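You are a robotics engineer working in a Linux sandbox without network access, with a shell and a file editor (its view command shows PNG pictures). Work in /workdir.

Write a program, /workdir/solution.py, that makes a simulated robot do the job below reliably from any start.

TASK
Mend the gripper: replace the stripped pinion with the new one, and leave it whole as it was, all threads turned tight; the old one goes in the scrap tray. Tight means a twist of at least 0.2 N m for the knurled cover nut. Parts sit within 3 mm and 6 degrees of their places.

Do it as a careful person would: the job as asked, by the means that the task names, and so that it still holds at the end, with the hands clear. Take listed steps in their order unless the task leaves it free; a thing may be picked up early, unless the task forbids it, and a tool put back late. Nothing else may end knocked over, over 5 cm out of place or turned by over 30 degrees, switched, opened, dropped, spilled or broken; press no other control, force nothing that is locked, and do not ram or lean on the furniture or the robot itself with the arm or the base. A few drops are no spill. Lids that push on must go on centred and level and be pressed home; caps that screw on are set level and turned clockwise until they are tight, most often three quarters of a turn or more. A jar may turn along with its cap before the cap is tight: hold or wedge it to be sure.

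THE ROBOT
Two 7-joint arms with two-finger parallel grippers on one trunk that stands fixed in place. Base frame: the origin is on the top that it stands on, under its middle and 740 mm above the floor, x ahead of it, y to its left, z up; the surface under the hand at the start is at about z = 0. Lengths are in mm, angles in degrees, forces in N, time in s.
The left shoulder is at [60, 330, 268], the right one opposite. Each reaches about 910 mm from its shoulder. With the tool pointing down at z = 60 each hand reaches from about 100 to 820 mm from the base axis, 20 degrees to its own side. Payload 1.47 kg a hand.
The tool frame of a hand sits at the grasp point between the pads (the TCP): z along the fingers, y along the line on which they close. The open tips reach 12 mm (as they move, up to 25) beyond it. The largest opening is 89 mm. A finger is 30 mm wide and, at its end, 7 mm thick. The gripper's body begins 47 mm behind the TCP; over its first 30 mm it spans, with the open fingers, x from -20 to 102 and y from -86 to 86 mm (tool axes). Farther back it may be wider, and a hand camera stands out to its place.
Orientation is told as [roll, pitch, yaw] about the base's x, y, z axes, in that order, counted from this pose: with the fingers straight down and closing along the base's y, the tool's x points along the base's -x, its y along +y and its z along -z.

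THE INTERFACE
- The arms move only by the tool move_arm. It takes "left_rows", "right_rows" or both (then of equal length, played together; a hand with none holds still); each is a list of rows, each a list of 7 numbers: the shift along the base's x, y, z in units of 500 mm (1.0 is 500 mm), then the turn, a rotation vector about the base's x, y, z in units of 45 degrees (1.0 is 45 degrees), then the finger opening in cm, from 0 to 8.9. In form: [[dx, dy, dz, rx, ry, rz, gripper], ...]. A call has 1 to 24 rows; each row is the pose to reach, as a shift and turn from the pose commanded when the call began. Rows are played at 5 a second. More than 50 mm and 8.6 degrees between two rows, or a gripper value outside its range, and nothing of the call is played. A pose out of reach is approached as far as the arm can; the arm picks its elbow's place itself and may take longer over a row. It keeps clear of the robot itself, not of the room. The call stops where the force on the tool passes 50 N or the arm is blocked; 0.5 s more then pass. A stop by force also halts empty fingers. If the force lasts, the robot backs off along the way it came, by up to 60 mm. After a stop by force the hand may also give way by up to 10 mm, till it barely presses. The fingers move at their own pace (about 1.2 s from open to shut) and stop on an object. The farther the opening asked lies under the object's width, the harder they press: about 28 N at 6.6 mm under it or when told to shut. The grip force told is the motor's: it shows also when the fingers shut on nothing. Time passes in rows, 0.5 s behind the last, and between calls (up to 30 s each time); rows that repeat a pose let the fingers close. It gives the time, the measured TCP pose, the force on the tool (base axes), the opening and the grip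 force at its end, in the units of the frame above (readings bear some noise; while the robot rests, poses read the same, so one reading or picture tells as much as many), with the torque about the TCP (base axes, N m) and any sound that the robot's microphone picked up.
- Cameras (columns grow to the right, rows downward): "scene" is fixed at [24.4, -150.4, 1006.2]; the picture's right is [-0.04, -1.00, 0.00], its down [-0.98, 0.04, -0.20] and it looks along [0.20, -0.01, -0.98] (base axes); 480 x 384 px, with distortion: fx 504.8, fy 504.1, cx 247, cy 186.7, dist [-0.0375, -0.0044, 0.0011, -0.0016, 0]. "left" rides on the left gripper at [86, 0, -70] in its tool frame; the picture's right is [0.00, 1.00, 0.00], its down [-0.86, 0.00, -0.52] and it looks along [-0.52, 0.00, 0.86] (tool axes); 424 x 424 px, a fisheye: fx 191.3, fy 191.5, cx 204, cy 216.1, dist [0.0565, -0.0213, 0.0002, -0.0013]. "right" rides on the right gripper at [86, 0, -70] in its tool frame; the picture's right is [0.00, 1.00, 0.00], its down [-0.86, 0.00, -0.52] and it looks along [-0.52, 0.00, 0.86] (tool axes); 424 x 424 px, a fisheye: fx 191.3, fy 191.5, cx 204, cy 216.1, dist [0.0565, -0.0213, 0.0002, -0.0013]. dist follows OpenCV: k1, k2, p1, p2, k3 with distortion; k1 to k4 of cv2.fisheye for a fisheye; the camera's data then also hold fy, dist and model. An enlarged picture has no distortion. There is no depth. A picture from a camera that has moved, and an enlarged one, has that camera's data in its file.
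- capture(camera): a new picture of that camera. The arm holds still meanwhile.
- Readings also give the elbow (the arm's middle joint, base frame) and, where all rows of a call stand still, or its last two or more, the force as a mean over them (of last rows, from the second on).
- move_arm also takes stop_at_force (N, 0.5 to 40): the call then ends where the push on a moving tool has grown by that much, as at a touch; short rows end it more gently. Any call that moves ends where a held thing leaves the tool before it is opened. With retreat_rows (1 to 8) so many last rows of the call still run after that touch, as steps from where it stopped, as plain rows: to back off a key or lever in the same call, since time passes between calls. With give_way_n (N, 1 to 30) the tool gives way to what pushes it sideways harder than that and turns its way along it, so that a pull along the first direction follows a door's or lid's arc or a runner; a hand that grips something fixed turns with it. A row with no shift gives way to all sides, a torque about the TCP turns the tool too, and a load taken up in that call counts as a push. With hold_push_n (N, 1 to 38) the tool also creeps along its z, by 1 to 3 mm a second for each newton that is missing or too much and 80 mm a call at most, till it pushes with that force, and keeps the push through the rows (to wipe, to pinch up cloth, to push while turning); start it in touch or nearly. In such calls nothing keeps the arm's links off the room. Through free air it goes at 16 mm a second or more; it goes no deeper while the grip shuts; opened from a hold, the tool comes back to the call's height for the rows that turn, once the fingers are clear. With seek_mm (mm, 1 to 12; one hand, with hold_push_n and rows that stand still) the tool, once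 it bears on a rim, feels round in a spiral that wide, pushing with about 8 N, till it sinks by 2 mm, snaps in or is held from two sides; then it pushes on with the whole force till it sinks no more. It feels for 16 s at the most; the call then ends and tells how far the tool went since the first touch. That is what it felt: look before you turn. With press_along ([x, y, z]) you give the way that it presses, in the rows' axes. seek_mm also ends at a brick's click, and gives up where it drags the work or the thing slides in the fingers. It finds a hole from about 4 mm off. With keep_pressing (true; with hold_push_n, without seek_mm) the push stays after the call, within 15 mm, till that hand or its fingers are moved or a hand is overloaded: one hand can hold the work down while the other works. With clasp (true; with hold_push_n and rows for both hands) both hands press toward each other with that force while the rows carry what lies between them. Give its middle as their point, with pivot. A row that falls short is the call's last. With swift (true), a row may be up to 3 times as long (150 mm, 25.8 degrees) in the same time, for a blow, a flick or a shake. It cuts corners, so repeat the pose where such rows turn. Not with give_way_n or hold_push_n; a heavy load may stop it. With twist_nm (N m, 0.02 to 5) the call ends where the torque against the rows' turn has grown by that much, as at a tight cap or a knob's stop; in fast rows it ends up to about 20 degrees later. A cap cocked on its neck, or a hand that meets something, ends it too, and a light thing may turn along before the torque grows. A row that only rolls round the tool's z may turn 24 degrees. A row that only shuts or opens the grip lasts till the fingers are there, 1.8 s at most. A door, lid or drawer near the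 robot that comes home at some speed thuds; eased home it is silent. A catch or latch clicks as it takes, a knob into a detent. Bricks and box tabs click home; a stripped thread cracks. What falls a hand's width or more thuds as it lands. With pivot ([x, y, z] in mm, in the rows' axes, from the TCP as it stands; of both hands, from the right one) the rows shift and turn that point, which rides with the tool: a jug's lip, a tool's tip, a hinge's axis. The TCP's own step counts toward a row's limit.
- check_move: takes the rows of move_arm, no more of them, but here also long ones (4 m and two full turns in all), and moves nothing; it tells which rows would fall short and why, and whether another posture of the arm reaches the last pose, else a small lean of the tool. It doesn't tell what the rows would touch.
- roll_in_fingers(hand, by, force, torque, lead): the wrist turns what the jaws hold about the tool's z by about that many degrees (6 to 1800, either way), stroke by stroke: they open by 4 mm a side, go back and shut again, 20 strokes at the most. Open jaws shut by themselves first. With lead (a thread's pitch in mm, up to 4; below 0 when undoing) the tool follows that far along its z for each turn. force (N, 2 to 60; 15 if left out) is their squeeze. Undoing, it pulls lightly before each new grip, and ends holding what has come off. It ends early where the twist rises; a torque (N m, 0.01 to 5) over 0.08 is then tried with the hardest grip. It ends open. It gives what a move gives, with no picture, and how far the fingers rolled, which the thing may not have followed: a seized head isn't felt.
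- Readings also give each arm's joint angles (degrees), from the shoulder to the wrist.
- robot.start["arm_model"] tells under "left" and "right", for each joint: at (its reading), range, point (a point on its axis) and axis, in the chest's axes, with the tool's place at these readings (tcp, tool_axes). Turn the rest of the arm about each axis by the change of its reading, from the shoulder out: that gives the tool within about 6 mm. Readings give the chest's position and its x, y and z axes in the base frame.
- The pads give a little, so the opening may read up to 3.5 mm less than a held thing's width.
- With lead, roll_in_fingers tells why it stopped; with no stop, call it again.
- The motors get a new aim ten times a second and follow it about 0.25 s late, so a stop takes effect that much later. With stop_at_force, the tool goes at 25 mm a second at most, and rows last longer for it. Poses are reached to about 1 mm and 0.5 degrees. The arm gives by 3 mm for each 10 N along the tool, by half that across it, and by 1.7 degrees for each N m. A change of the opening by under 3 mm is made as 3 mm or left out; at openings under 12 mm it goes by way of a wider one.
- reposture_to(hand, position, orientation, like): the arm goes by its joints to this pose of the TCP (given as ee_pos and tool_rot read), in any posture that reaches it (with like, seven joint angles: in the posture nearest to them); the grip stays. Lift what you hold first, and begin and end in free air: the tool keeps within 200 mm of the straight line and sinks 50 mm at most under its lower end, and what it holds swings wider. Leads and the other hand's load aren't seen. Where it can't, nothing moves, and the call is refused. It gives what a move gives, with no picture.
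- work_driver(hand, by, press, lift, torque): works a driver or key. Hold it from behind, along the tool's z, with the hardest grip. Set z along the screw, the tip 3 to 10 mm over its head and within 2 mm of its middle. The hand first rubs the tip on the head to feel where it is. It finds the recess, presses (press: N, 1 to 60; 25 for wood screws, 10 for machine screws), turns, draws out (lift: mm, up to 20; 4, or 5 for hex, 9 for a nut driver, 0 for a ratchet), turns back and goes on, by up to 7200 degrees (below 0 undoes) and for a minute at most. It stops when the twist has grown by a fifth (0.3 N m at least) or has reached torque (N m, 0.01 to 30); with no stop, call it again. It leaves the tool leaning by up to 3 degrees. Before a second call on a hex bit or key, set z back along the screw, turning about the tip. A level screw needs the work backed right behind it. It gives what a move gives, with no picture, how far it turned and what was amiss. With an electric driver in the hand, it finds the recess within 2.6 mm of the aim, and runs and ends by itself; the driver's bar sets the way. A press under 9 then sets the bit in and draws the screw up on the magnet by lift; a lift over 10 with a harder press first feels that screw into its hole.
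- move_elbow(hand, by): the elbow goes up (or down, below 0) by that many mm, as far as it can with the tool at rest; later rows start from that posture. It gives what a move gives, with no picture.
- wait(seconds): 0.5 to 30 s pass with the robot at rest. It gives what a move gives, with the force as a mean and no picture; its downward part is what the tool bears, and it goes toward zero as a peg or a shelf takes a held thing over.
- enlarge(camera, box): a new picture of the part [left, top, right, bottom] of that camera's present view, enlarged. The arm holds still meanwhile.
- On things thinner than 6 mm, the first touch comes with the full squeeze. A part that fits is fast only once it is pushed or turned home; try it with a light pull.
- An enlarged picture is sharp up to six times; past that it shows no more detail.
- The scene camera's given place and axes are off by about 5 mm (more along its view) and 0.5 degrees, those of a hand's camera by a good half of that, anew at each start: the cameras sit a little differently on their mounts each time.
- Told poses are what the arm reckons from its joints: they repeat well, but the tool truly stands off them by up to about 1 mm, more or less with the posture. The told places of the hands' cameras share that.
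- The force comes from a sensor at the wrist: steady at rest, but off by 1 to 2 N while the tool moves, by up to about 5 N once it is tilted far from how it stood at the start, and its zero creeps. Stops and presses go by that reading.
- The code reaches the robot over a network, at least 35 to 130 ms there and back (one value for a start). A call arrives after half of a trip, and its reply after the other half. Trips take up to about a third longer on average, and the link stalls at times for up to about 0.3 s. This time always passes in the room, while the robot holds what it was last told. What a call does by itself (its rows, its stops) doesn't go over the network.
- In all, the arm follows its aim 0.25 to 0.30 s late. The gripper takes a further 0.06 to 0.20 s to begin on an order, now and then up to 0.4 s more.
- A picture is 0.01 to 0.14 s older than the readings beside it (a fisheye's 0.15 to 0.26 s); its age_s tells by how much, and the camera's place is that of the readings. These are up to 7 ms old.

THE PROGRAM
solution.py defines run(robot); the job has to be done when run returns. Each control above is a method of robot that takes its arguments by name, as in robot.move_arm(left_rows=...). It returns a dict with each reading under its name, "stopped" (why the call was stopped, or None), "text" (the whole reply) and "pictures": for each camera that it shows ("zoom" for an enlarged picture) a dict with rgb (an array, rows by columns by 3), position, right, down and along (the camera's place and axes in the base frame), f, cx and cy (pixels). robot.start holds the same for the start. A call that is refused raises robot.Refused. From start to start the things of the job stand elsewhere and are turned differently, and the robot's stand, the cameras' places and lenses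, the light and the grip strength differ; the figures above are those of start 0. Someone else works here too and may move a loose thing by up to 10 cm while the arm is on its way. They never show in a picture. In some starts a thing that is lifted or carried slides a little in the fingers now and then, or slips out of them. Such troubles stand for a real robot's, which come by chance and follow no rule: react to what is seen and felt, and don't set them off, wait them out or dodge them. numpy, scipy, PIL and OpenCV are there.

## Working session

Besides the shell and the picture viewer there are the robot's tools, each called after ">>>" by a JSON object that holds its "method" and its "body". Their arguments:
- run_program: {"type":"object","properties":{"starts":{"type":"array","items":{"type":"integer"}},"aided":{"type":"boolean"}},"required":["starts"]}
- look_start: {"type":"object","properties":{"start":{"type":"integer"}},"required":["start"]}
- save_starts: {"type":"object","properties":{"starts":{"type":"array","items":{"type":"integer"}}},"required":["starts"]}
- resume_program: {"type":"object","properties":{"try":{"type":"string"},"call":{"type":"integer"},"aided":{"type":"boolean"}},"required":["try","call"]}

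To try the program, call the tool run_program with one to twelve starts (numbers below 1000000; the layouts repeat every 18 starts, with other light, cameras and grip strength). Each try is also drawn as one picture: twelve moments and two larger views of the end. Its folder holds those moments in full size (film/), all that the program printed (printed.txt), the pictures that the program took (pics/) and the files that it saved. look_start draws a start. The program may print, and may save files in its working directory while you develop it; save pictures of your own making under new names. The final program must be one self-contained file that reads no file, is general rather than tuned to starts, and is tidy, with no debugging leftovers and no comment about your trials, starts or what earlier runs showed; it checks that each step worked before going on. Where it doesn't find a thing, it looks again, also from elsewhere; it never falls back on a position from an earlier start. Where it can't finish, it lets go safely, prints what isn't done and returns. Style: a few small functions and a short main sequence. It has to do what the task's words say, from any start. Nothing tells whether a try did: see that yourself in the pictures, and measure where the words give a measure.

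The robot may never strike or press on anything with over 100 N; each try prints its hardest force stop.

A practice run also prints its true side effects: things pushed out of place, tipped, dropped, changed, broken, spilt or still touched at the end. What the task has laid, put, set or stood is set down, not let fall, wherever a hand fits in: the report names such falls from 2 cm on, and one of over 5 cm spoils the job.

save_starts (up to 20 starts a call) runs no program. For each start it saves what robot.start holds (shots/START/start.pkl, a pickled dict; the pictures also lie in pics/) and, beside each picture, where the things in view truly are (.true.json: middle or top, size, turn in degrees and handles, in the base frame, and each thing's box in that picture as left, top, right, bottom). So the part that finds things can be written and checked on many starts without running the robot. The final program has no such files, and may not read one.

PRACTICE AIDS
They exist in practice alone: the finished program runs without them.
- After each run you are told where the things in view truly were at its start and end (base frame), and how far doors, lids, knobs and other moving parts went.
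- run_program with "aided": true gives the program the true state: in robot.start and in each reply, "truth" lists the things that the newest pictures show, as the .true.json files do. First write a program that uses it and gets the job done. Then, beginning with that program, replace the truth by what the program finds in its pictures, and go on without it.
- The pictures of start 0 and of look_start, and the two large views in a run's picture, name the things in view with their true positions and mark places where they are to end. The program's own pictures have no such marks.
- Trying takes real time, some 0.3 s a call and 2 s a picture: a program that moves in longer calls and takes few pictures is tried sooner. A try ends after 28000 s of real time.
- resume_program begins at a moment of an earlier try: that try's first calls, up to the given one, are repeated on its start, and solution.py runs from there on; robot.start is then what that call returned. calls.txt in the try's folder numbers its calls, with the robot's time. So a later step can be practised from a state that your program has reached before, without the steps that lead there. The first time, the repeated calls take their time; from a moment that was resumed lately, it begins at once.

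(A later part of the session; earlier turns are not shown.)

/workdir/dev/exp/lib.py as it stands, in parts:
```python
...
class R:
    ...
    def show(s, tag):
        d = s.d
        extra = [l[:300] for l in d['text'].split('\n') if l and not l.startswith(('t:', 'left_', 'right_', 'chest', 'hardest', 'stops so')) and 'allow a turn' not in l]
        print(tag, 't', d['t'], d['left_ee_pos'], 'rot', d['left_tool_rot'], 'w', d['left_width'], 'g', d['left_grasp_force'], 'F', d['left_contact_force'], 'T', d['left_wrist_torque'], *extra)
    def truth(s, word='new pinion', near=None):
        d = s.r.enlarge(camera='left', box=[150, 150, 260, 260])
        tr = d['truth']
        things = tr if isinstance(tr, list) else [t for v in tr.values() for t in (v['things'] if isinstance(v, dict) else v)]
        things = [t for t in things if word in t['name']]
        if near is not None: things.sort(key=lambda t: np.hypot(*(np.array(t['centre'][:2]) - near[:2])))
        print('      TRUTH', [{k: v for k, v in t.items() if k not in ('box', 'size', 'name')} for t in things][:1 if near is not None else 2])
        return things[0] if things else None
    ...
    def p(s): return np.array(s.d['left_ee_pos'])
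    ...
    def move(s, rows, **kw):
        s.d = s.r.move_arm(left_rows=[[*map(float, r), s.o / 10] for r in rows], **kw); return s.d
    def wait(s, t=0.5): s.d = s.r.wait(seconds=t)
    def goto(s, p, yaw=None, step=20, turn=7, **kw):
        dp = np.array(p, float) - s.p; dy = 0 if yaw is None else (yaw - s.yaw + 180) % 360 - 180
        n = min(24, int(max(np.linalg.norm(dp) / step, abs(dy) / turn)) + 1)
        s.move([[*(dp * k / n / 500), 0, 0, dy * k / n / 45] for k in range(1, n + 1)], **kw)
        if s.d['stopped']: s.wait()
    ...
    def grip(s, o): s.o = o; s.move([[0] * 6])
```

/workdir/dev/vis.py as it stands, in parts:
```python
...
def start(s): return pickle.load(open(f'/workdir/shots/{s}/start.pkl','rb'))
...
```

```bash
cd /workdir; cut -c1-260 runs/019_start2/printed.txt | sed 's/; the commanded pose.*//' | grep -v shut
```

```text
      TRUTH [{'centre': [258.0, -80.0, 93.0], 'yaw': -90.0, 'tilt': 0, 'foot_top_z': [86.0, 101.0]}]
pace 12 t 55.3 [257.7, -80.5, 116.0] rot [-0.3, 0.3, 87.8] w 25.5 g 21.3 F [2.7, 1.1, 0.1] T [-0.04, -0.07, 0.1]
      TRUTH [{'centre': [258.0, -80.0, 93.0], 'yaw': -108.0, 'tilt': 0, 'foot_top_z': [86.0, 101.0]}]
pace 12 again t 63.4 [257.8, -80.8, 115.4] rot [-0.1, 0.0, 87.9] w 25.5 g 21.0 F [2.4, 0.0, 0.3] T [0.06, -0.14, 0.12]
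      TRUTH [{'centre': [258.0, -80.0, 93.0], 'yaw': -109.0, 'tilt': 0, 'foot_top_z': [86.0, 101.0]}]
pace 23 t 71.3 [256.2, -80.0, 116.3] rot [-0.1, 0.0, -2.2] w 26.1 g 20.7 F [0.5, 0.3, 0.3] T [0.03, 0.02, 0.11]
      TRUTH [{'centre': [258.0, -80.0, 93.0], 'yaw': -113.0, 'tilt': 0, 'foot_top_z': [86.0, 101.0]}]
pace 4 t 83.0 [257.7, -80.7, 115.7] rot [-0.4, 0.0, 82.1] w 25.5 g 21.0 F [3.4, 1.7, 0.3] T [-0.02, -0.08, 0.08]
      TRUTH [{'centre': [258.0, -80.0, 93.0], 'yaw': -114.0, 'tilt': 0, 'foot_top_z': [86.0, 101.0]}]
pace 2 t 94.0 [257.2, -79.6, 115.5] rot [-0.3, -0.1, 130.1] w 26.1 g 21.1 F [0.1, 3.8, 1.7] T [-0.02, 0.02, 0.1]
      TRUTH [{'centre': [258.0, -80.0, 93.0], 'yaw': -114.0, 'tilt': 0, 'foot_top_z': [86.0, 101.0]}]
deep t 101.7 [257.8, -80.1, 112.2] rot [-0.1, 0.3, 87.8] w 26.1 g 20.7 F [2.4, 1.5, 0.4] T [-0.02, -0.1, 0.15]
      TRUTH [{'centre': [258.0, -80.0, 93.0], 'yaw': -114.0, 'tilt': 0, 'foot_top_z': [86.0, 101.0]}]
shallow t 110.0 [257.7, -80.8, 119.9] rot [-0.3, 0.3, 87.5] w 26.1 g 21.0 F [2.4, 1.2, 0.5] T [-0.01, -0.07, 0.14]
      TRUTH [{'centre': [258.0, -80.0, 93.0], 'yaw': -115.0, 'tilt': 0, 'foot_top_z': [86.0, 101.0]}]
rif t 124.0 [257.8, -79.5, 116.1] rot [-0.3, -0.1, 88.0] w 38.9 g 0.0 F [-0.1, -0.1, 0.5] T [0.02, -0.01, -0.01] fingers rolled: 90.0 strokes: 2
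      TRUTH [{'centre': [258.0, -80.0, 93.0], 'yaw': -115.0, 'tilt': 0, 'foot_top_z': [86.0, 101.0]}]
shift 3 t 133.1 [259.9, -80.3, 115.5] rot [0.0, 0.0, -2.1] w 26.1 g 21.1 F [-0.4, 2.3, 0.7] T [0.05, -0.05, 0.12]
      TRUTH [{'centre': [258.0, -80.0, 93.0], 'yaw': -116.0, 'tilt': 0, 'foot_top_z': [86.0, 101.0]}]
shift 6 t 144.3 [263.0, -80.3, 115.4] rot [0.0, 0.2, -2.1] w 26.1 g 21.1 F [-0.4, 2.3, 0.4] T [-0.01, -0.03, -0.01]
      TRUTH [{'centre': [258.0, -80.0, 93.0], 'yaw': -116.0, 'tilt': 0, 'foot_top_z': [86.0, 101.0]}]
undo 0.1 from 0.04 t 154.6 [258.2, -80.9, 116.3] rot [-0.4, 0.1, 124.0] w 25.5 g 20.7 F [1.2, 0.9, 0.7] T [-0.04, -0.02, 0.06] stopped in row 8 (left hand): the torque grew by the amount asked
      TRUTH [{'centre': [258.0, -80.0, 93.0], 'yaw': -116.0, 'tilt': 0, 'foot_top_z': [86.0, 101.0]}]
undo 0.14 from -0.03 t 164.8 [257.3, -80.1, 116.3] rot [-0.7, 0.1, 133.6] w 26.1 g 21.0 F [2.6, 1.2, 0.3] T [-0.06, 0.01, -0.1]
      TRUTH [{'centre': [258.0, -80.0, 93.0], 'yaw': -115.0, 'tilt': 0, 'foot_top_z': [86.0, 101.0]}]
undo 0.18 from -0.07 t 175.8 [257.1, -79.8, 116.1] rot [-0.5, 0.0, 143.8] w 25.5 g 21.0 F [0.0, 0.3, 0.5] T [0.09, -0.07, -0.03] stopped in row 10 (left hand): the torque grew by the amount asked
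      TRUTH [{'centre': [258.0, -80.0, 93.0], 'yaw': -114.0, 'tilt': 0, 'foot_top_z': [86.0, 101.0]}]
undo 0.2 from -0.05 t 183.0 [257.3, -80.0, 116.0] rot [-0.6, 0.2, 145.3] w 25.5 g 21.2 F [0.7, 0.7, 0.6] T [0.01, -0.04, 0.09] stopped in row 3 (left hand): the torque grew by the amount asked
      TRUTH [{'centre': [258.0, -80.0, 93.0], 'yaw': -114.0, 'tilt': 0, 'foot_top_z': [86.0, 101.0]}]
undo 0.22 from -0.03 t 191.7 [257.0, -80.1, 116.0] rot [-0.6, 0.3, 149.2] w 25.5 g 20.8 F [0.4, 0.2, 0.2] T [-0.05, 0.04, -0.01] stopped in row 5 (left hand): the torque grew by the amount asked
      TRUTH [{'centre': [258.0, -80.0, 93.0], 'yaw': -114.0, 'tilt': 0, 'foot_top_z': [86.0, 101.0]}]
undo 0.24 from -0.02 t 198.9 [257.1, -80.1, 115.9] rot [-0.6, 0.3, 149.6] w 25.5 g 20.8 F [0.0, 0.1, 0.6] T [-0.04, -0.01, 0.08] stopped in row 3 (left hand): the torque grew by the amount asked
      TRUTH [{'centre': [258.0, -80.0, 93.0], 'yaw': -113.0, 'tilt': 0, 'foot_top_z': [86.0, 101.0]}]
```

```bash
cd /workdir; cat dev/exp/lib.py - > dev/exp/weak2.py <<'E'
def run(robot):
    r = R(robot, 36); home = r.p; yaw0 = r.yaw
    nut = np.array([258., -80])
    def yaw():
        d = robot.enlarge(camera='left', box=[150, 150, 260, 260]); tr = d['truth']
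        things = tr if isinstance(tr, list) else [t for v in tr.values() for t in (v['things'] if isinstance(v, dict) else v)]
        return min((t for t in things if 'nut' in t['name']), key=lambda t: np.hypot(*(np.array(t['centre'][:2]) - nut)))['yaw']
    for k in range(3):
        r.wait(); print('idle', r.d['left_wrist_torque'][2])
    print(r.d['text'])
    r.grip(0)
    for k in range(3):
        r.wait(); print('shut', r.d['left_wrist_torque'][2])
    for k in range(30):
        r.move([[0, 0, 0, 0, 0, -2 / 45]]); a = r.d['left_wrist_torque'][2]; r.wait(); b = r.d['left_wrist_torque'][2]
        print(round(r.yaw - yaw0, 1), 'Tz', a, b, 'w', r.d['left_width'], 'nut', yaw() if k % 2 else '')
E
cp dev/exp/weak2.py solution.py
```

```text
(no output)
```

>>> {"method": "resume_program", "body": {"try": "016_start2", "call": 35, "aided": true}}

```text
start 2: the program ran to its end; ended at 112 s after 82 calls; force stops 0; side effects: gr nut0 is still touched; picture: runs/020_start2/film.png
truly, at the start (base frame, mm): gripper jaw middle [298.0, -52.0, 105.0], turned -90.0 degrees; gripper jaw middle [312.0, -108.0, 105.0], turned 90.0 degrees; new pinion middle [189.0, -214.0, 13.0], turned 69.0 degrees; gear cover middle [305.0, -80.0, 91.0], turned -90.0 degrees; knurled cover nut middle [258.0, -80.0, 93.0], turned -90.0 degrees; knurled cover nut middle [352.0, -80.0, 93.0], turned -90.0 degrees; stripped pinion middle [305.0, -80.0, 83.0], turned -90.0 degrees; scrap top [228.0, 182.0, 4.0], turned -69.0 degrees; leaflet middle [559.0, -22.0, 133.0], turned -87.0 degrees; scrap tray middle [228.0, 182.0, 14.0], turned -69.0 degrees
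truly, at the end (base frame, mm): gripper jaw middle [298.0, -52.0, 105.0], turned -90.0 degrees; gripper jaw middle [312.0, -108.0, 105.0], turned 90.0 degrees; new pinion middle [189.0, -214.0, 13.0], turned 69.0 degrees; gear cover middle [305.0, -80.0, 91.0], turned -90.0 degrees; knurled cover nut middle [258.0, -80.0, 93.0], turned -108.0 degrees; knurled cover nut middle [352.0, -80.0, 93.0], turned -90.0 degrees; stripped pinion middle [305.0, -80.0, 83.0], turned -90.0 degrees; scrap top [228.0, 182.0, 4.0], turned -69.0 degrees; scrap tray middle [228.0, 182.0, 14.0], turned -69.0 degrees; leaflet middle [559.0, -22.0, 133.0], turned -87.0 degrees
idle 0.0
idle 0.0
idle 0.0
t: 50.8
left_ee_pos: [256.9, -80.6, 116.0]
left_tool_rot: [-0.1, 0.4, 177.8]
left_contact_force: [0.1, 0.0, 0.1]
left_mean force: [0.07, 0.01, 0.08]
left_wrist_torque: [0.02, 0.02, 0.0]
left_width: 36.0
left_grasp_force: 0.0
left_joint angles: [57.0, 6.3, 7.6, 129.4, -1.7, 44.2, 63.6]
left_elbow: [100.0, 255.9, 554.1]
right_ee_pos: [340.1, -430.1, 499.6]
right_tool_rot: [-0.2, 0.0, 89.9]
right_contact_force: [0.0, 0.2, 0.2]
right_mean force: [-0.12, 0.18, 0.12]
right_wrist_torque: [-0.03, 0.0, 0.0]
right_width: 88.7
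right_grasp_force: 0.0
right_joint angles: [52.5, -38.5, -35.6, 92.8, -24.3, 117.6, 101.5]
right_elbow: [-5.9, -467.1, 524.0]
chest position: [-0.0, 0.1, 268.1]
chest axes: [[1.0, 0.0, 0.0], [0.0, 1.0, 0.0], [0.0, 0.0, 1.0]]
shut 0.0
shut 0.0
shut 0.0
-2.0 Tz 0.07 0.03 w 26.1 nut 
-4.0 Tz 0.08 0.03 w 26.1 nut -94.0
-6.1 Tz 0.09 0.04 w 26.1 nut 
-8.0 Tz 0.12 0.09 w 26.1 nut -97.0
-9.9 Tz 0.1 0.05 w 26.1 nut 
-12.0 Tz 0.08 0.02 w 25.5 nut -98.0
-13.9 Tz 0.09 0.05 w 25.5 nut 
-15.9 Tz 0.09 0.06 w 25.5 nut -98.0
-18.0 Tz 0.08 0.04 w 25.5 nut 
-19.7 Tz 0.13 0.04 w 25.5 nut -99.0
-21.7 Tz 0.16 0.02 w 25.5 nut 
-23.7 Tz 0.15 0.1 w 25.5 nut -102.0
-25.9 Tz 0.2 0.08 w 25.5 nut 
-27.8 Tz 0.15 0.04 w 25.5 nut -104.0
-29.7 Tz 0.18 0.07 w 25.5 nut 
-31.9 Tz 0.17 0.11 w 26.1 nut -106.0
-34.0 Tz 0.13 0.07 w 26.1 nut 
-35.9 Tz 0.14 0.09 w 26.1 nut -106.0
-37.8 Tz 0.09 0.0 w 26.1 nut 
-39.8 Tz 0.12 0.07 w 26.1 nut -106.0
-41.8 Tz 0.06 0.1 w 26.1 nut 
-43.7 Tz 0.07 0.04 w 25.5 nut -107.0
-45.7 Tz 0.14 0.03 w 25.5 nut 
-47.8 Tz 0.12 0.13 w 25.5 nut -107.0
-49.7 Tz 0.15 0.0 w 25.5 nut 
-51.7 Tz 0.18 0.08 w 25.5 nut -107.0
-53.6 Tz 0.24 0.09 w 25.5 nut 
-55.7 Tz 0.18 0.16 w 26.1 nut -108.0
-57.6 Tz 0.14 0.04 w 26.1 nut 
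-59.6 Tz 0.15 0.11 w 26.1 nut -108.0
```

```bash
cd /workdir; cut -c1-200 runs/020_start2/printed.txt
```

```text
idle 0.0
idle 0.0
idle 0.0
t: 50.8
left_ee_pos: [256.9, -80.6, 116.0]
left_tool_rot: [-0.1, 0.4, 177.8]
left_contact_force: [0.1, 0.0, 0.1]
left_mean force: [0.07, 0.01, 0.08]
left_wrist_torque: [0.02, 0.02, 0.0]
left_width: 36.0
left_grasp_force: 0.0
left_joint angles: [57.0, 6.3, 7.6, 129.4, -1.7, 44.2, 63.6]
left_elbow: [100.0, 255.9, 554.1]
right_ee_pos: [340.1, -430.1, 499.6]
right_tool_rot: [-0.2, 0.0, 89.9]
right_contact_force: [0.0, 0.2, 0.2]
right_mean force: [-0.12, 0.18, 0.12]
right_wrist_torque: [-0.03, 0.0, 0.0]
right_width: 88.7
right_grasp_force: 0.0
right_joint angles: [52.5, -38.5, -35.6, 92.8, -24.3, 117.6, 101.5]
right_elbow: [-5.9, -467.1, 524.0]
chest position: [-0.0, 0.1, 268.1]
chest axes: [[1.0, 0.0, 0.0], [0.0, 1.0, 0.0], [0.0, 0.0, 1.0]]
shut 0.0
shut 0.0
shut 0.0
-2.0 Tz 0.07 0.03 w 26.1 nut 
-4.0 Tz 0.08 0.03 w 26.1 nut -94.0
-6.1 Tz 0.09 0.04 w 26.1 nut 
-8.0 Tz 0.12 0.09 w 26.1 nut -97.0
-9.9 Tz 0.1 0.05 w 26.1 nut 
-12.0 Tz 0.08 0.02 w 25.5 nut -98.0
-13.9 Tz 0.09 0.05 w 25.5 nut 
-15.9 Tz 0.09 0.06 w 25.5 nut -98.0
-18.0 Tz 0.08 0.04 w 25.5 nut 
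-19.7 Tz 0.13 0.04 w 25.5 nut -99.0
-21.7 Tz 0.16 0.02 w 25.5 nut 
-23.7 Tz 0.15 0.1 w 25.5 nut -102.0
-25.9 Tz 0.2 0.08 w 25.5 nut 
-27.8 Tz 0.15 0.04 w 25.5 nut -104.0
-29.7 Tz 0.18 0.07 w 25.5 nut 
-31.9 Tz 0.17 0.11 w 26.1 nut -106.0
-34.0 Tz 0.13 0.07 w 26.1 nut 
-35.9 Tz 0.14 0.09 w 26.1 nut -106.0
-37.8 Tz 0.09 0.0 w 26.1 nut 
-39.8 Tz 0.12 0.07 w 26.1 nut -106.0
-41.8 Tz 0.06 0.1 w 26.1 nut 
-43.7 Tz 0.07 0.04 w 25.5 nut -107.0
-45.7 Tz 0.14 0.03 w 25.5 nut 
-47.8 Tz 0.12 0.13 w 25.5 nut -107.0
-49.7 Tz 0.15 0.0 w 25.5 nut 
-51.7 Tz 0.18 0.08 w 25.5 nut -107.0
-53.6 Tz 0.24 0.09 w 25.5 nut 
-55.7 Tz 0.18 0.16 w 26.1 nut -108.0
-57.6 Tz 0.14 0.04 w 26.1 nut 
-59.6 Tz 0.15 0.11 w 26.1 nut -108.0
```

```bash
cd /workdir; cat dev/exp/lib.py - > dev/exp/seek3.py <<'E'
def run(robot):
    r = R(robot); home = r.p; yaw0 = r.yaw
    nut = robot.start['t'] < 150
    word, seat, entry = ('nut', 121.7, 3) if nut else ('gear cover', 113, 15)
    for off in ([0.7, 0.7], [-1.5, 0], [0, 2], [1, -1], [2.5, 2]):
        over = np.array([*(home[:2] + off), seat + entry + 8])
        r.goto(over); r.goto([*(home[:2] + off), seat + entry + 3]); r.show(f'goto {off}'); r.truth(word, home)
        r.goto([*r.p[:2], seat - 5], step=1.2, stop_at_force=5); r.show(f'   touch {r.p[2] - seat:.1f}'); r.truth(word, home)
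        if r.p[2] - seat > 2.2:
            r.move([[0] * 6] * 2, hold_push_n=5, seek_mm=4); r.show(f'   seek {r.p[2] - seat:.1f}'); r.truth(word, home)
        if r.p[2] - seat < 2.5:
            r.grip(36); r.wait(); r.truth(word, home)
            r.goto([*home[:2], seat], step=4, stop_at_force=6); r.grip(0)
        r.goto([*r.p[:2], home[2]], step=3, stop_at_force=15); r.show('   lifted')
E
cp dev/exp/seek3.py solution.py
```

```text
(no output)
```

>>> {"method": "resume_program", "body": {"try": "016_start2", "call": 85, "aided": true}}

```text
start 2: the program ran to its end; ended at 187 s after 64 calls; force stops 0; side effects: gr nut0 is still touched; picture: runs/021_start2/film.png
truly, at the start (base frame, mm): gripper jaw middle [298.0, -52.0, 105.0], turned -90.0 degrees; gripper jaw middle [312.0, -108.0, 105.0], turned 90.0 degrees; new pinion middle [189.0, -214.0, 13.0], turned 69.0 degrees; gear cover middle [305.0, -80.0, 91.0], turned -90.0 degrees; knurled cover nut middle [258.0, -80.0, 93.0], turned -90.0 degrees; knurled cover nut middle [352.0, -80.0, 93.0], turned -90.0 degrees; stripped pinion middle [305.0, -80.0, 83.0], turned -90.0 degrees; scrap top [228.0, 182.0, 4.0], turned -69.0 degrees; leaflet middle [559.0, -22.0, 133.0], turned -87.0 degrees; scrap tray middle [228.0, 182.0, 14.0], turned -69.0 degrees
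truly, at the end (base frame, mm): gripper jaw middle [298.0, -52.0, 105.0], turned -90.0 degrees; gripper jaw middle [312.0, -108.0, 105.0], turned 90.0 degrees; new pinion middle [189.0, -214.0, 13.0], turned 69.0 degrees; gear cover middle [305.0, -80.0, 91.0], turned -90.0 degrees; knurled cover nut middle [258.0, -79.0, 115.0], turned -78.0 degrees; knurled cover nut middle [352.0, -80.0, 93.0], turned -90.0 degrees; stripped pinion middle [305.0, -80.0, 83.0], turned -90.0 degrees; scrap top [228.0, 182.0, 4.0], turned -69.0 degrees; scrap tray middle [228.0, 182.0, 14.0], turned -69.0 degrees; leaflet middle [559.0, -22.0, 133.0], turned -87.0 degrees
 139.1] rot [-0.2, -0.2, -89.4] w 25.5 g 21.2 F [-0.1, 0.2, -0.2] T [-0.01, -0.02, -0.01]
goto [0, 2] t 149.3 [256.8, -77.9, 127.6] rot [-0.2, -0.1, -89.4] w 25.5 g 20.9 F [0.1, 0.2, -0.1] T [-0.02, 0.01, 0.01]
      TRUTH [{'centre': [257.0, -78.0, 105.0], 'yaw': -80.0, 'tilt': 0, 'foot_top_z': [97.0, 113.0]}]
   touch 0.6 t 152.4 [257.8, -79.4, 122.3] rot [0.0, -0.5, -89.4] w 25.5 g 21.2 F [2.5, -2.3, -1.0] T [-0.04, -0.06, 0.0]
      TRUTH [{'centre': [258.0, -80.0, 99.0], 'yaw': -79.0, 'tilt': 0, 'foot_top_z': [92.0, 107.0]}]
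      TRUTH [{'centre': [258.0, -80.0, 99.0], 'yaw': -79.0, 'tilt': 0, 'foot_top_z': [92.0, 107.0]}]
   lifted t 158.8 [257.0, -79.7, 139.1] rot [-0.1, 0.0, -89.4] w 25.5 g 20.8 F [-0.1, 0.3, -0.2] T [-0.04, -0.02, 0.0]
goto [1, -1] t 160.4 [258.5, -80.8, 127.0] rot [-0.1, 0.1, -89.4] w 25.5 g 20.5 F [-0.2, 0.1, -0.3] T [0.01, -0.04, 0.0]
      TRUTH [{'centre': [259.0, -81.0, 104.0], 'yaw': -79.0, 'tilt': 0, 'foot_top_z': [97.0, 112.0]}]
   touch 3.0 t 163.3 [258.7, -81.1, 124.7] rot [-0.1, 0.0, -89.4] w 25.5 g 20.9 F [-0.3, 0.6, 0.2] T [-0.03, -0.01, 0.0]
      TRUTH [{'centre': [259.0, -81.0, 102.0], 'yaw': -79.0, 'tilt': 1, 'foot_top_z': [94.0, 109.0]}]
   seek 0.2 t 169.6 [258.1, -80.2, 121.9] rot [-0.3, -0.7, -89.7] w 25.5 g 20.8 F [-0.3, -0.2, 1.1] T [-0.02, -0.02, 0.03] the left tool went since the first touch: [-0.5, 1.1, -2.6] stopped in row 2 (left hand): it sank and bears again, or is held from two sides; the commanded pose is now the measured one
      TRUTH [{'centre': [258.0, -80.0, 99.0], 'yaw': -79.0, 'tilt': 0, 'foot_top_z': [92.0, 107.0]}]
      TRUTH [{'centre': [258.0, -80.0, 99.0], 'yaw': -79.0, 'tilt': 0, 'foot_top_z': [92.0, 107.0]}]
   lifted t 175.8 [257.0, -79.6, 138.6] rot [-0.3, -0.7, -89.8] w 25.5 g 20.4 F [0.0, 0.0, -0.4] T [0.02, -0.01, -0.01]
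goto [2.5, 2] t 177.4 [258.8, -78.5, 126.7] rot [-0.3, -0.7, -89.8] w 25.5 g 21.3 F [0.1, 0.2, 0.2] T [-0.02, 0.0, 0.0]
      TRUTH [{'centre': [259.0, -78.0, 104.0], 'yaw': -79.0, 'tilt': 0, 'foot_top_z': [96.0, 111.0]}]
   touch 1.9 t 180.4 [258.2, -79.2, 123.6] rot [-0.4, -0.8, -89.8] w 25.5 g 20.9 F [-1.1, -2.7, -0.5] T [-0.04, -0.02, 0.01]
      TRUTH [{'centre': [258.0, -80.0, 101.0], 'yaw': -79.0, 'tilt': 0, 'foot_top_z': [93.0, 108.0]}]
      TRUTH [{'centre': [258.0, -80.0, 99.0], 'yaw': -79.0, 'tilt': 0, 'foot_top_z': [92.0, 107.0]}]
   lifted t 186.5 [257.7, -80.1, 138.5] rot [-0.4, -0.8, -89.8] w 25.5 g 21.3 F [0.1, -0.2, 0.0] T [0.05, 0.0, -0.02]
```

>>> {"method": "resume_program", "body": {"try": "016_start2", "call": 182, "aided": true}}

```text
start 2: the program ran to its end; ended at 345 s after 68 calls; force stops 0; side effects: gr cover is still touched; picture: runs/022_start2/film.png
truly, at the start (base frame, mm): gripper jaw middle [298.0, -52.0, 105.0], turned -90.0 degrees; gripper jaw middle [312.0, -108.0, 105.0], turned 90.0 degrees; new pinion middle [189.0, -214.0, 13.0], turned 69.0 degrees; gear cover middle [305.0, -80.0, 91.0], turned -90.0 degrees; knurled cover nut middle [258.0, -80.0, 93.0], turned -90.0 degrees; knurled cover nut middle [352.0, -80.0, 93.0], turned -90.0 degrees; stripped pinion middle [305.0, -80.0, 83.0], turned -90.0 degrees; scrap top [228.0, 182.0, 4.0], turned -69.0 degrees; leaflet middle [559.0, -22.0, 133.0], turned -87.0 degrees; scrap tray middle [228.0, 182.0, 14.0], turned -69.0 degrees
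truly, at the end (base frame, mm): gripper jaw middle [298.0, -52.0, 105.0], turned -90.0 degrees; gripper jaw middle [312.0, -108.0, 105.0], turned 90.0 degrees; new pinion middle [189.0, -214.0, 13.0], turned 69.0 degrees; gear cover middle [305.0, -80.0, 120.0], turned -90.0 degrees; knurled cover nut middle [145.0, -99.0, 8.0], turned 113.0 degrees; knurled cover nut middle [285.0, -279.0, 8.0], turned 120.0 degrees; stripped pinion middle [305.0, -80.0, 83.0], turned -89.0 degrees; scrap top [228.0, 182.0, 4.0], turned -69.0 degrees; leaflet middle [559.0, -22.0, 133.0], turned -87.0 degrees; scrap tray middle [228.0, 182.0, 14.0], turned -69.0 degrees
ommanded pose is now the measured one
      TRUTH [{'centre': [305.0, -80.0, 91.0], 'yaw': -90.0, 'tilt': 0, 'foot_top_z': [81.0, 101.0]}]
      TRUTH [{'centre': [305.0, -80.0, 91.0], 'yaw': -90.0, 'tilt': 0, 'foot_top_z': [81.0, 101.0]}]
   lifted t 313.1 [304.4, -79.9, 144.6] rot [0.3, 0.9, 91.5] w 26.1 g 21.0 F [-0.3, 0.0, -0.5] T [0.01, -0.05, 0.0]
goto [1, -1] t 314.7 [305.0, -81.2, 131.1] rot [0.3, 0.9, 91.5] w 26.1 g 20.9 F [-0.2, 0.3, -0.7] T [-0.04, -0.03, -0.01]
      TRUTH [{'centre': [305.0, -81.0, 109.0], 'yaw': -90.0, 'tilt': 0, 'foot_top_z': [99.0, 119.0]}]
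   touch 13.3 t 317.7 [305.6, -81.0, 126.3] rot [0.3, 0.9, 91.5] w 26.1 g 20.7 F [-0.4, 0.3, -0.5] T [-0.04, -0.07, 0.0]
      TRUTH [{'centre': [306.0, -81.0, 104.0], 'yaw': -90.0, 'tilt': 0, 'foot_top_z': [94.0, 115.0]}]
   seek -0.3 t 321.3 [304.6, -80.4, 112.7] rot [0.3, 0.7, 91.9] w 26.1 g 20.5 F [-0.7, 0.8, 1.1] T [0.02, -0.1, 0.02] the left tool went since the first touch: [-1.2, 0.7, -13.4] stopped in row 2 (left hand): it sank and bears again, or is held from two sides; the commanded pose is now the measured one
      TRUTH [{'centre': [305.0, -80.0, 91.0], 'yaw': -90.0, 'tilt': 0, 'foot_top_z': [81.0, 101.0]}]
      TRUTH [{'centre': [305.0, -80.0, 91.0], 'yaw': -90.0, 'tilt': 0, 'foot_top_z': [81.0, 101.0]}]
   lifted t 328.7 [304.2, -80.3, 144.6] rot [0.3, 0.8, 91.9] w 26.1 g 20.8 F [-0.3, 0.5, -1.0] T [-0.08, -0.04, -0.01]
goto [2.5, 2] t 330.3 [306.5, -78.5, 131.2] rot [0.3, 0.8, 91.9] w 26.1 g 21.1 F [-0.2, 0.1, -0.5] T [-0.01, -0.03, 0.0]
      TRUTH [{'centre': [306.0, -78.0, 109.0], 'yaw': -90.0, 'tilt': 0, 'foot_top_z': [99.0, 119.0]}]
   touch 13.3 t 333.4 [306.2, -79.0, 126.3] rot [0.3, 0.8, 91.9] w 26.1 g 21.1 F [-2.7, 0.1, 0.9] T [-0.02, -0.02, 0.0]
      TRUTH [{'centre': [306.0, -79.0, 104.0], 'yaw': -90.0, 'tilt': 0, 'foot_top_z': [94.0, 114.0]}]
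   seek -0.6 t 337.8 [305.2, -80.4, 112.4] rot [0.2, 1.5, 91.9] w 26.1 g 20.7 F [-0.2, 0.5, 0.8] T [-0.03, -0.03, 0.02] the left tool went since the first touch: [-1.0, -1.3, -13.6] stopped in row 2 (left hand): it sank and bears again, or is held from two sides; the commanded pose is now the measured one
      TRUTH [{'centre': [305.0, -80.0, 91.0], 'yaw': -90.0, 'tilt': 0, 'foot_top_z': [81.0, 101.0]}]
      TRUTH [{'centre': [305.0, -80.0, 91.0], 'yaw': -90.0, 'tilt': 0, 'foot_top_z': [81.0, 101.0]}]
   lifted t 345.0 [304.6, -80.1, 143.6] rot [0.1, 1.5, 91.9] w 26.1 g 20.8 F [0.0, 0.2, -0.5] T [-0.03, -0.01, -0.01]
```

```bash
cd /workdir; for n in 021 022; do cut -c1-260 runs/${n}_start2/printed.txt | sed 's/; the commanded pose.*//; s/stopped in row.*hand)//; s/ T \[[^]]*\]//; s/the force on the tool changed.*/FORCE/'; echo; done
```

```text
goto [0.7, 0.7] t 121.0 [257.5, -79.3, 127.4] rot [0.1, 0.2, -89.4] w 25.5 g 21.4 F [-0.3, 0.3, -0.2]
      TRUTH [{'centre': [257.0, -79.0, 104.0], 'yaw': -82.0, 'tilt': 0, 'foot_top_z': [97.0, 112.0]}]
   touch 0.8 t 123.8 [258.0, -79.3, 122.5] rot [-0.1, 0.0, -89.4] w 25.5 g 21.4 F [-0.2, -0.2, 0.5]
      TRUTH [{'centre': [258.0, -80.0, 99.0], 'yaw': -81.0, 'tilt': 0, 'foot_top_z': [92.0, 107.0]}]
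      TRUTH [{'centre': [258.0, -80.0, 99.0], 'yaw': -81.0, 'tilt': 0, 'foot_top_z': [92.0, 107.0]}]
   lifted t 130.2 [256.5, -80.5, 139.6] rot [-0.1, 0.0, -89.4] w 25.5 g 20.9 F [0.0, 0.1, -0.1]
goto [-1.5, 0] t 131.8 [254.9, -79.0, 127.5] rot [-0.1, 0.1, -89.4] w 25.5 g 21.3 F [0.0, -0.1, -0.3]
      TRUTH [{'centre': [255.0, -79.0, 105.0], 'yaw': -81.0, 'tilt': 0, 'foot_top_z': [97.0, 113.0]}]
   touch 2.9 t 134.7 [255.5, -79.9, 124.6] rot [-0.1, 0.1, -89.4] w 25.5 g 21.2 F [-0.6, 0.1, 0.8]
      TRUTH [{'centre': [256.0, -80.0, 102.0], 'yaw': -81.0, 'tilt': 0, 'foot_top_z': [95.0, 110.0]}]
   seek -0.2 t 141.8 [258.0, -79.8, 121.5] rot [-0.2, -0.2, -89.4] w 25.5 g 20.7 F [0.3, 0.0, 0.9] the left tool went since the first touch: [2.4, 0.4, -3.0] : it sank and bears again, or is held from two sides
      TRUTH [{'centre': [258.0, -80.0, 99.0], 'yaw': -80.0, 'tilt': 0, 'foot_top_z': [92.0, 107.0]}]
      TRUTH [{'centre': [258.0, -80.0, 99.0], 'yaw': -80.0, 'tilt': 0, 'foot_top_z': [92.0, 107.0]}]
   lifted t 147.7 [257.0, -79.8, 139.1] rot [-0.2, -0.2, -89.4] w 25.5 g 21.2 F [-0.1, 0.2, -0.2]
goto [0, 2] t 149.3 [256.8, -77.9, 127.6] rot [-0.2, -0.1, -89.4] w 25.5 g 20.9 F [0.1, 0.2, -0.1]
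      TRUTH [{'centre': [257.0, -78.0, 105.0], 'yaw': -80.0, 'tilt': 0, 'foot_top_z': [97.0, 113.0]}]
   touch 0.6 t 152.4 [257.8, -79.4, 122.3] rot [0.0, -0.5, -89.4] w 25.5 g 21.2 F [2.5, -2.3, -1.0]
      TRUTH [{'centre': [258.0, -80.0, 99.0], 'yaw': -79.0, 'tilt': 0, 'foot_top_z': [92.0, 107.0]}]
      TRUTH [{'centre': [258.0, -80.0, 99.0], 'yaw': -79.0, 'tilt': 0, 'foot_top_z': [92.0, 107.0]}]
   lifted t 158.8 [257.0, -79.7, 139.1] rot [-0.1, 0.0, -89.4] w 25.5 g 20.8 F [-0.1, 0.3, -0.2]
goto [1, -1] t 160.4 [258.5, -80.8, 127.0] rot [-0.1, 0.1, -89.4] w 25.5 g 20.5 F [-0.2, 0.1, -0.3]
      TRUTH [{'centre': [259.0, -81.0, 104.0], 'yaw': -79.0, 'tilt': 0, 'foot_top_z': [97.0, 112.0]}]
   touch 3.0 t 163.3 [258.7, -81.1, 124.7] rot [-0.1, 0.0, -89.4] w 25.5 g 20.9 F [-0.3, 0.6, 0.2]
      TRUTH [{'centre': [259.0, -81.0, 102.0], 'yaw': -79.0, 'tilt': 1, 'foot_top_z': [94.0, 109.0]}]
   seek 0.2 t 169.6 [258.1, -80.2, 121.9] rot [-0.3, -0.7, -89.7] w 25.5 g 20.8 F [-0.3, -0.2, 1.1] the left tool went since the first touch: [-0.5, 1.1, -2.6] : it sank and bears again, or is held from two si
      TRUTH [{'centre': [258.0, -80.0, 99.0], 'yaw': -79.0, 'tilt': 0, 'foot_top_z': [92.0, 107.0]}]
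      TRUTH [{'centre': [258.0, -80.0, 99.0], 'yaw': -79.0, 'tilt': 0, 'foot_top_z': [92.0, 107.0]}]
   lifted t 175.8 [257.0, -79.6, 138.6] rot [-0.3, -0.7, -89.8] w 25.5 g 20.4 F [0.0, 0.0, -0.4]
goto [2.5, 2] t 177.4 [258.8, -78.5, 126.7] rot [-0.3, -0.7, -89.8] w 25.5 g 21.3 F [0.1, 0.2, 0.2]
      TRUTH [{'centre': [259.0, -78.0, 104.0], 'yaw': -79.0, 'tilt': 0, 'foot_top_z': [96.0, 111.0]}]
   touch 1.9 t 180.4 [258.2, -79.2, 123.6] rot [-0.4, -0.8, -89.8] w 25.5 g 20.9 F [-1.1, -2.7, -0.5]
      TRUTH [{'centre': [258.0, -80.0, 101.0], 'yaw': -79.0, 'tilt': 0, 'foot_top_z': [93.0, 108.0]}]
      TRUTH [{'centre': [258.0, -80.0, 99.0], 'yaw': -79.0, 'tilt': 0, 'foot_top_z': [92.0, 107.0]}]
   lifted t 186.5 [257.7, -80.1, 138.5] rot [-0.4, -0.8, -89.8] w 25.5 g 21.3 F [0.1, -0.2, 0.0]

goto [0.7, 0.7] t 255.3 [305.1, -79.4, 130.5] rot [0.2, 0.1, 90.1] w 26.1 g 21.4 F [-0.5, 0.3, -0.6]
      TRUTH [{'centre': [305.0, -80.0, 107.0], 'yaw': -90.0, 'tilt': 1, 'foot_top_z': [97.0, 118.0]}]
   touch 0.7 t 260.6 [305.7, -79.7, 113.7] rot [0.1, 0.1, 90.1] w 26.1 g 21.4 F [-0.2, 0.1, 0.6]
      TRUTH [{'centre': [306.0, -81.0, 91.0], 'yaw': -90.0, 'tilt': 0, 'foot_top_z': [81.0, 101.0]}]
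      TRUTH [{'centre': [306.0, -80.0, 91.0], 'yaw': -90.0, 'tilt': 0, 'foot_top_z': [81.0, 101.0]}]
   lifted t 267.7 [303.9, -80.2, 144.7] rot [0.0, 0.1, 90.1] w 26.1 g 21.1 F [0.0, -0.1, -0.6]
goto [-1.5, 0] t 269.3 [302.7, -79.9, 130.2] rot [0.1, 0.1, 90.1] w 26.1 g 20.4 F [-0.1, -0.2, -0.6]
      TRUTH [{'centre': [303.0, -80.0, 108.0], 'yaw': -90.0, 'tilt': 0, 'foot_top_z': [98.0, 118.0]}]
   touch 12.5 t 272.4 [304.1, -80.3, 125.5] rot [-0.1, 0.1, 90.1] w 26.1 g 21.1 F [2.1, 0.1, -0.2]
      TRUTH [{'centre': [304.0, -80.0, 104.0], 'yaw': -90.0, 'tilt': 0, 'foot_top_z': [94.0, 114.0]}]
   seek -2.0 t 289.7 [305.9, -80.2, 111.0] rot [0.8, 0.2, 91.9] w 26.1 g 20.9 F [-0.5, -0.3, 1.0] the left tool went since the first touch: [1.7, 0.2, -1.6] : it sank and bears again, or is held from two sides; 
      TRUTH [{'centre': [306.0, -80.0, 91.0], 'yaw': -89.0, 'tilt': 0, 'foot_top_z': [81.0, 101.0]}]
      TRUTH [{'centre': [306.0, -80.0, 91.0], 'yaw': -89.0, 'tilt': 0, 'foot_top_z': [81.0, 101.0]}]
   lifted t 297.1 [304.8, -80.0, 144.4] rot [0.8, 0.2, 91.9] w 26.1 g 20.9 F [0.1, 0.2, -0.9]
goto [0, 2] t 298.7 [304.6, -78.0, 131.3] rot [0.8, 0.2, 91.9] w 26.1 g 20.8 F [-0.1, -0.1, -0.8]
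      TRUTH [{'centre': [304.0, -78.0, 109.0], 'yaw': -90.0, 'tilt': 0, 'foot_top_z': [99.0, 119.0]}]
   touch 15.3 t 301.6 [304.6, -77.6, 128.3] rot [0.8, 0.2, 91.9] w 26.1 g 20.6 F [-0.1, 0.0, 0.3]
      TRUTH [{'centre': [304.0, -77.0, 106.0], 'yaw': -90.0, 'tilt': 0, 'foot_top_z': [96.0, 116.0]}]
   seek -0.3 t 305.9 [304.7, -80.4, 112.7] rot [0.3, 0.9, 91.5] w 26.1 g 20.8 F [-0.3, 0.3, 1.5] the left tool went since the first touch: [0.2, -2.5, -15.6] : it sank and bears again, or is held from two side
      TRUTH [{'centre': [305.0, -80.0, 91.0], 'yaw': -90.0, 'tilt': 0, 'foot_top_z': [81.0, 101.0]}]
      TRUTH [{'centre': [305.0, -80.0, 91.0], 'yaw': -90.0, 'tilt': 0, 'foot_top_z': [81.0, 101.0]}]
   lifted t 313.1 [304.4, -79.9, 144.6] rot [0.3, 0.9, 91.5] w 26.1 g 21.0 F [-0.3, 0.0, -0.5]
goto [1, -1] t 314.7 [305.0, -81.2, 131.1] rot [0.3, 0.9, 91.5] w 26.1 g 20.9 F [-0.2, 0.3, -0.7]
      TRUTH [{'centre': [305.0, -81.0, 109.0], 'yaw': -90.0, 'tilt': 0, 'foot_top_z': [99.0, 119.0]}]
   touch 13.3 t 317.7 [305.6, -81.0, 126.3] rot [0.3, 0.9, 91.5] w 26.1 g 20.7 F [-0.4, 0.3, -0.5]
      TRUTH [{'centre': [306.0, -81.0, 104.0], 'yaw': -90.0, 'tilt': 0, 'foot_top_z': [94.0, 115.0]}]
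   seek -0.3 t 321.3 [304.6, -80.4, 112.7] rot [0.3, 0.7, 91.9] w 26.1 g 20.5 F [-0.7, 0.8, 1.1] the left tool went since the first touch: [-1.2, 0.7, -13.4] : it sank and bears again, or is held from two sides;
      TRUTH [{'centre': [305.0, -80.0, 91.0], 'yaw': -90.0, 'tilt': 0, 'foot_top_z': [81.0, 101.0]}]
      TRUTH [{'centre': [305.0, -80.0, 91.0], 'yaw': -90.0, 'tilt': 0, 'foot_top_z': [81.0, 101.0]}]
   lifted t 328.7 [304.2, -80.3, 144.6] rot [0.3, 0.8, 91.9] w 26.1 g 20.8 F [-0.3, 0.5, -1.0]
goto [2.5, 2] t 330.3 [306.5, -78.5, 131.2] rot [0.3, 0.8, 91.9] w 26.1 g 21.1 F [-0.2, 0.1, -0.5]
      TRUTH [{'centre': [306.0, -78.0, 109.0], 'yaw': -90.0, 'tilt': 0, 'foot_top_z': [99.0, 119.0]}]
   touch 13.3 t 333.4 [306.2, -79.0, 126.3] rot [0.3, 0.8, 91.9] w 26.1 g 21.1 F [-2.7, 0.1, 0.9]
      TRUTH [{'centre': [306.0, -79.0, 104.0], 'yaw': -90.0, 'tilt': 0, 'foot_top_z': [94.0, 114.0]}]
   seek -0.6 t 337.8 [305.2, -80.4, 112.4] rot [0.2, 1.5, 91.9] w 26.1 g 20.7 F [-0.2, 0.5, 0.8] the left tool went since the first touch: [-1.0, -1.3, -13.6] : it sank and bears again, or is held from two sid
      TRUTH [{'centre': [305.0, -80.0, 91.0], 'yaw': -90.0, 'tilt': 0, 'foot_top_z': [81.0, 101.0]}]
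      TRUTH [{'centre': [305.0, -80.0, 91.0], 'yaw': -90.0, 'tilt': 0, 'foot_top_z': [81.0, 101.0]}]
   lifted t 345.0 [304.6, -80.1, 143.6] rot [0.1, 1.5, 91.9] w 26.1 g 20.8 F [0.0, 0.2, -0.5]
```

```bash
cd /workdir; cat dev/kin.py; python3 - <<'E'
import re, numpy as np
def rows(run):
    for l in open(f'runs/{run}/log.txt'):
        m = re.match(r"\s+\[(\d+) l n(\d+) o(\d+) .*?t=([\d.]+) \[(.*?)\] r=\[(.*?)\].* j7=([-\d.]+) E=\[(.*?)\]", l)
        if m: yield int(m[1]), int(m[2]), np.array(eval(m[5])), eval(m[6])[2], float(m[7]), np.array(eval(m[8]))
S = np.array([60, 330, 268])
for run, lo, hi in (('016_start10', 0, 175), ('016_start0', 520, 556)):
    print(run)
    for n, k, p, yaw, j7, E in rows(run):
        if lo <= n <= hi and k > 3:
            d = p - S; b = np.degrees(np.arctan2(d[1], d[0])); u = d[:2] / np.hypot(*d[:2]); e = E - S
            print(n, 'rows', k, p, 'rad', round(np.hypot(*d[:2])), 'wind', round((yaw - b) % 360 - 180), 'j7', j7, 'elbow along', round(e[:2] @ u), 'side', round(u[0] * e[1] - u[1] * e[0]))
E
```

```text
import pickle, numpy as np
from scipy.spatial.transform import Rotation as Rot
from scipy.optimize import least_squares
M=pickle.load(open('/workdir/shots/0/start.pkl','rb'))['arm_model']
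def fk(side,q):
    m=M[side]; R=np.eye(3); t=np.zeros(3); pts=[]
    for p,a,d in zip(m['point'],m['axis'],np.array(q)-m['at']):
        p=np.array(p); pts.append(R@p+t+[0,0,268])
        r=Rot.from_rotvec(np.array(a)/np.linalg.norm(a)*d,degrees=True).as_matrix()
        t=t+R@(p-r@p); R=R@r
    return R@m['tcp']+t+[0,0,268], R@np.array(m['tool_axes']).T@np.diag([-1,1,-1]), pts
def ik(side,P,yaw,j1,q0):
    Rt=Rot.from_euler('z',yaw,degrees=True)
    def res(q):
        p,R,_=fk(side,q); return np.r_[p-P,(Rot.from_matrix(R)*Rt.inv()).as_rotvec(degrees=True),q[0]-j1]
    f=least_squares(res,q0); return f.x.round(), fk(side,f.x)[2][3].round(), round(f.cost,2)
if __name__=='__main__':
    for P in ([340,-430,500],[320,-530,500]):
        for j1 in (50,70):
            print(P,j1,ik('right',P,90,j1,[j1,-30,-50,100,-20,110,90]))
    print(ik('left',[340,430,500],-90,-20,[-20,-30,0,100,0,110,90]))
    print(ik('left',[340,430,500],-90,50,[50,-30,-50,100,-20,110,90]))
    print(ik('left',[380,200,400],90,22,[20,-30,0,100,0,110,-60]), ik('right',[380,-200,400],-90,22,[20,-30,0,100,0,110,-60]))
016_start10
5 rows 9 [394.4 -88.8 380. ] rad 536 wind -129 j7 -125.1 elbow along 120 side 18
10 rows 12 [308.8 -88.6 239.4] rad 487 wind -110 j7 -108.7 elbow along 66 side 6
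14 rows 17 [309.6 -88.6 200.3] rad 487 wind -35 j7 -33.2 elbow along 78 side 9
18 rows 17 [309.4 -88.2 229.8] rad 487 wind 40 j7 41.5 elbow along 69 side 5
22 rows 17 [308.6 -88.4 200.1] rad 487 wind 115 j7 116.4 elbow along 76 side 7
27 rows 9 [340.6 -55.4 199.8] rad 477 wind 99 j7 99.7 elbow along 67 side 4
31 rows 9 [340.  -55.6 166.1] rad 477 wind 99 j7 100.3 elbow along 81 side 7
35 rows 8 [340.5 -56.  115. ] rad 477 wind 99 j7 101.9 elbow along 102 side 13
37 rows 11 [340.4 -56.  115.6] rad 477 wind -155 j7 -147.0 elbow along 103 side 39
41 rows 14 [340.6 -55.6 115.4] rad 477 wind 155 j7 156.3 elbow along 103 side 7
44 rows 14 [340.7 -55.7 114.9] rad 477 wind -155 j7 -146.1 elbow along 103 side 41
48 rows 14 [340.7 -55.5 117.3] rad 477 wind 155 j7 157.0 elbow along 102 side 7
51 rows 14 [340.5 -55.7 116.6] rad 477 wind -155 j7 -147.3 elbow along 102 side 38
55 rows 14 [340.6 -55.6 118.6] rad 477 wind 155 j7 156.4 elbow along 101 side 7
58 rows 14 [340.7 -55.9 116.6] rad 477 wind -155 j7 -146.2 elbow along 103 side 41
62 rows 14 [340.7 -55.3 119.6] rad 477 wind 155 j7 156.9 elbow along 101 side 8
65 rows 14 [340.9 -55.1 118.9] rad 477 wind -155 j7 -146.9 elbow along 100 side 41
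69 rows 14 [340.5 -54.8 119.9] rad 476 wind 155 j7 156.9 elbow along 100 side 9
72 rows 14 [340.  -55.4 118.3] rad 476 wind -155 j7 -146.2 elbow along 102 side 41
76 rows 14 [340.6 -55.2 120.7] rad 477 wind 155 j7 156.8 elbow along 99 side 9
79 rows 14 [340.9 -55.6 120.5] rad 477 wind -155 j7 -146.7 elbow along 101 side 42
83 rows 14 [340.9 -55.5 121.3] rad 477 wind 155 j7 156.8 elbow along 99 side 9
84 rows 6 [340.5 -55.5 127.5] rad 477 wind 155 j7 156.4 elbow along 97 side 9
87 rows 24 [ 146.1 -144.2  200.3] rad 482 wind 19 j7 21.3 elbow along 72 side 10
91 rows 4 [ 127.2 -149.    46. ] rad 484 wind 7 j7 17.7 elbow along 145 side 43
92 rows 17 [ 127.7 -148.7   29.9] rad 483 wind 7 j7 18.4 elbow along 155 side 47
99 rows 11 [ 274.  -122.2  199.6] rad 500 wind -71 j7 -67.5 elbow along 90 side 16
103 rows 9 [ 274.2 -121.6  165.3] rad 500 wind -72 j7 -67.7 elbow along 100 side 21
107 rows 8 [ 273.9 -122.1  115.1] rad 500 wind -72 j7 -65.9 elbow along 122 side 31
109 rows 4 [ 274.1 -121.4  115.4] rad 500 wind -155 j7 -145.8 elbow along 121 side 45
113 rows 14 [ 274.  -121.8  116.8] rad 500 wind 155 j7 155.6 elbow along 120 side 1
116 rows 14 [ 273.8 -122.3  115.5] rad 500 wind -155 j7 -145.5 elbow along 122 side 44
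120 rows 14 [ 274.1 -122.4  117.1] rad 501 wind 155 j7 155.6 elbow along 121 side 0
123 rows 14 [ 274.5 -122.1  116.5] rad 500 wind -155 j7 -145.6 elbow along 121 side 45
127 rows 14 [ 273.9 -122.3  118.2] rad 500 wind 155 j7 155.2 elbow along 120 side 1
130 rows 14 [ 274.8 -122.   117. ] rad 500 wind -155 j7 -145.7 elbow along 121 side 45
134 rows 14 [ 274.1 -121.6  119.4] rad 500 wind 155 j7 155.7 elbow along 120 side 1
137 rows 14 [ 273.7 -121.2  118.2] rad 499 wind -155 j7 -146.1 elbow along 120 side 43
141 rows 14 [ 274.  -122.4  119.7] rad 500 wind 155 j7 155.4 elbow along 120 side 1
144 rows 14 [ 274.2 -122.3  118.6] rad 500 wind -155 j7 -146.0 elbow along 120 side 44
148 rows 14 [ 274.2 -121.6  121.3] rad 500 wind 155 j7 155.5 elbow along 118 side 2
151 rows 14 [ 275.3 -121.7  120.6] rad 500 wind -155 j7 -146.3 elbow along 120 side 42
155 rows 14 [ 273.5 -121.8  121. ] rad 500 wind 155 j7 155.7 elbow along 119 side 1
156 rows 6 [ 273.  -122.5  126.9] rad 500 wind 155 j7 155.0 elbow along 116 side 2
159 rows 24 [ 468.4 -150.1  199.9] rad 630 wind 16 j7 19.0 elbow along 205 side 14
163 rows 4 [ 487.8 -148.5   44.7] rad 642 wind 4 j7 8.3 elbow along 245 side 21
164 rows 16 [ 487.7 -149.    29.6] rad 642 wind 4 j7 9.1 elbow along 251 side 20
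171 rows 11 [307.2 -88.4 199.5] rad 486 wind 15 j7 15.7 elbow along 77 side 6
175 rows 9 [306.8 -88.9 163.7] rad 486 wind 15 j7 16.5 elbow along 89 side 10
016_start0
520 rows 14 [ 258.2 -179.8  115.4] rad 547 wind 149 j7 132.1 elbow along 160 side -84
528 rows 8 [ 257.4 -179.3  115.4] rad 546 wind 65 j7 54.3 elbow along 157 side -52
533 rows 12 [ 258.  -179.5  115.3] rad 547 wind 53 j7 43.4 elbow along 158 side -47
540 rows 17 [424.3 201.8 200.1] rad 386 wind 5 j7 19.6 elbow along -15 side 82
544 rows 11 [424.6 201.6  79.5] rad 387 wind 5 j7 6.2 elbow along 49 side 5
548 rows 8 [423.5 201.1  29.3] rad 386 wind 5 j7 -10.5 elbow along 90 side -54
550 rows 6 [423.4 200.7  36.5] rad 386 wind 5 j7 -8.3 elbow along 85 side -47
553 rows 24 [439.4  90.4 140.5] rad 449 wind -119 j7 -93.1 elbow along 74 side 133
554 rows 11 [ 385.5 -123.2  140.6] rad 558 wind -120 j7 -81.3 elbow along 184 side 204
```

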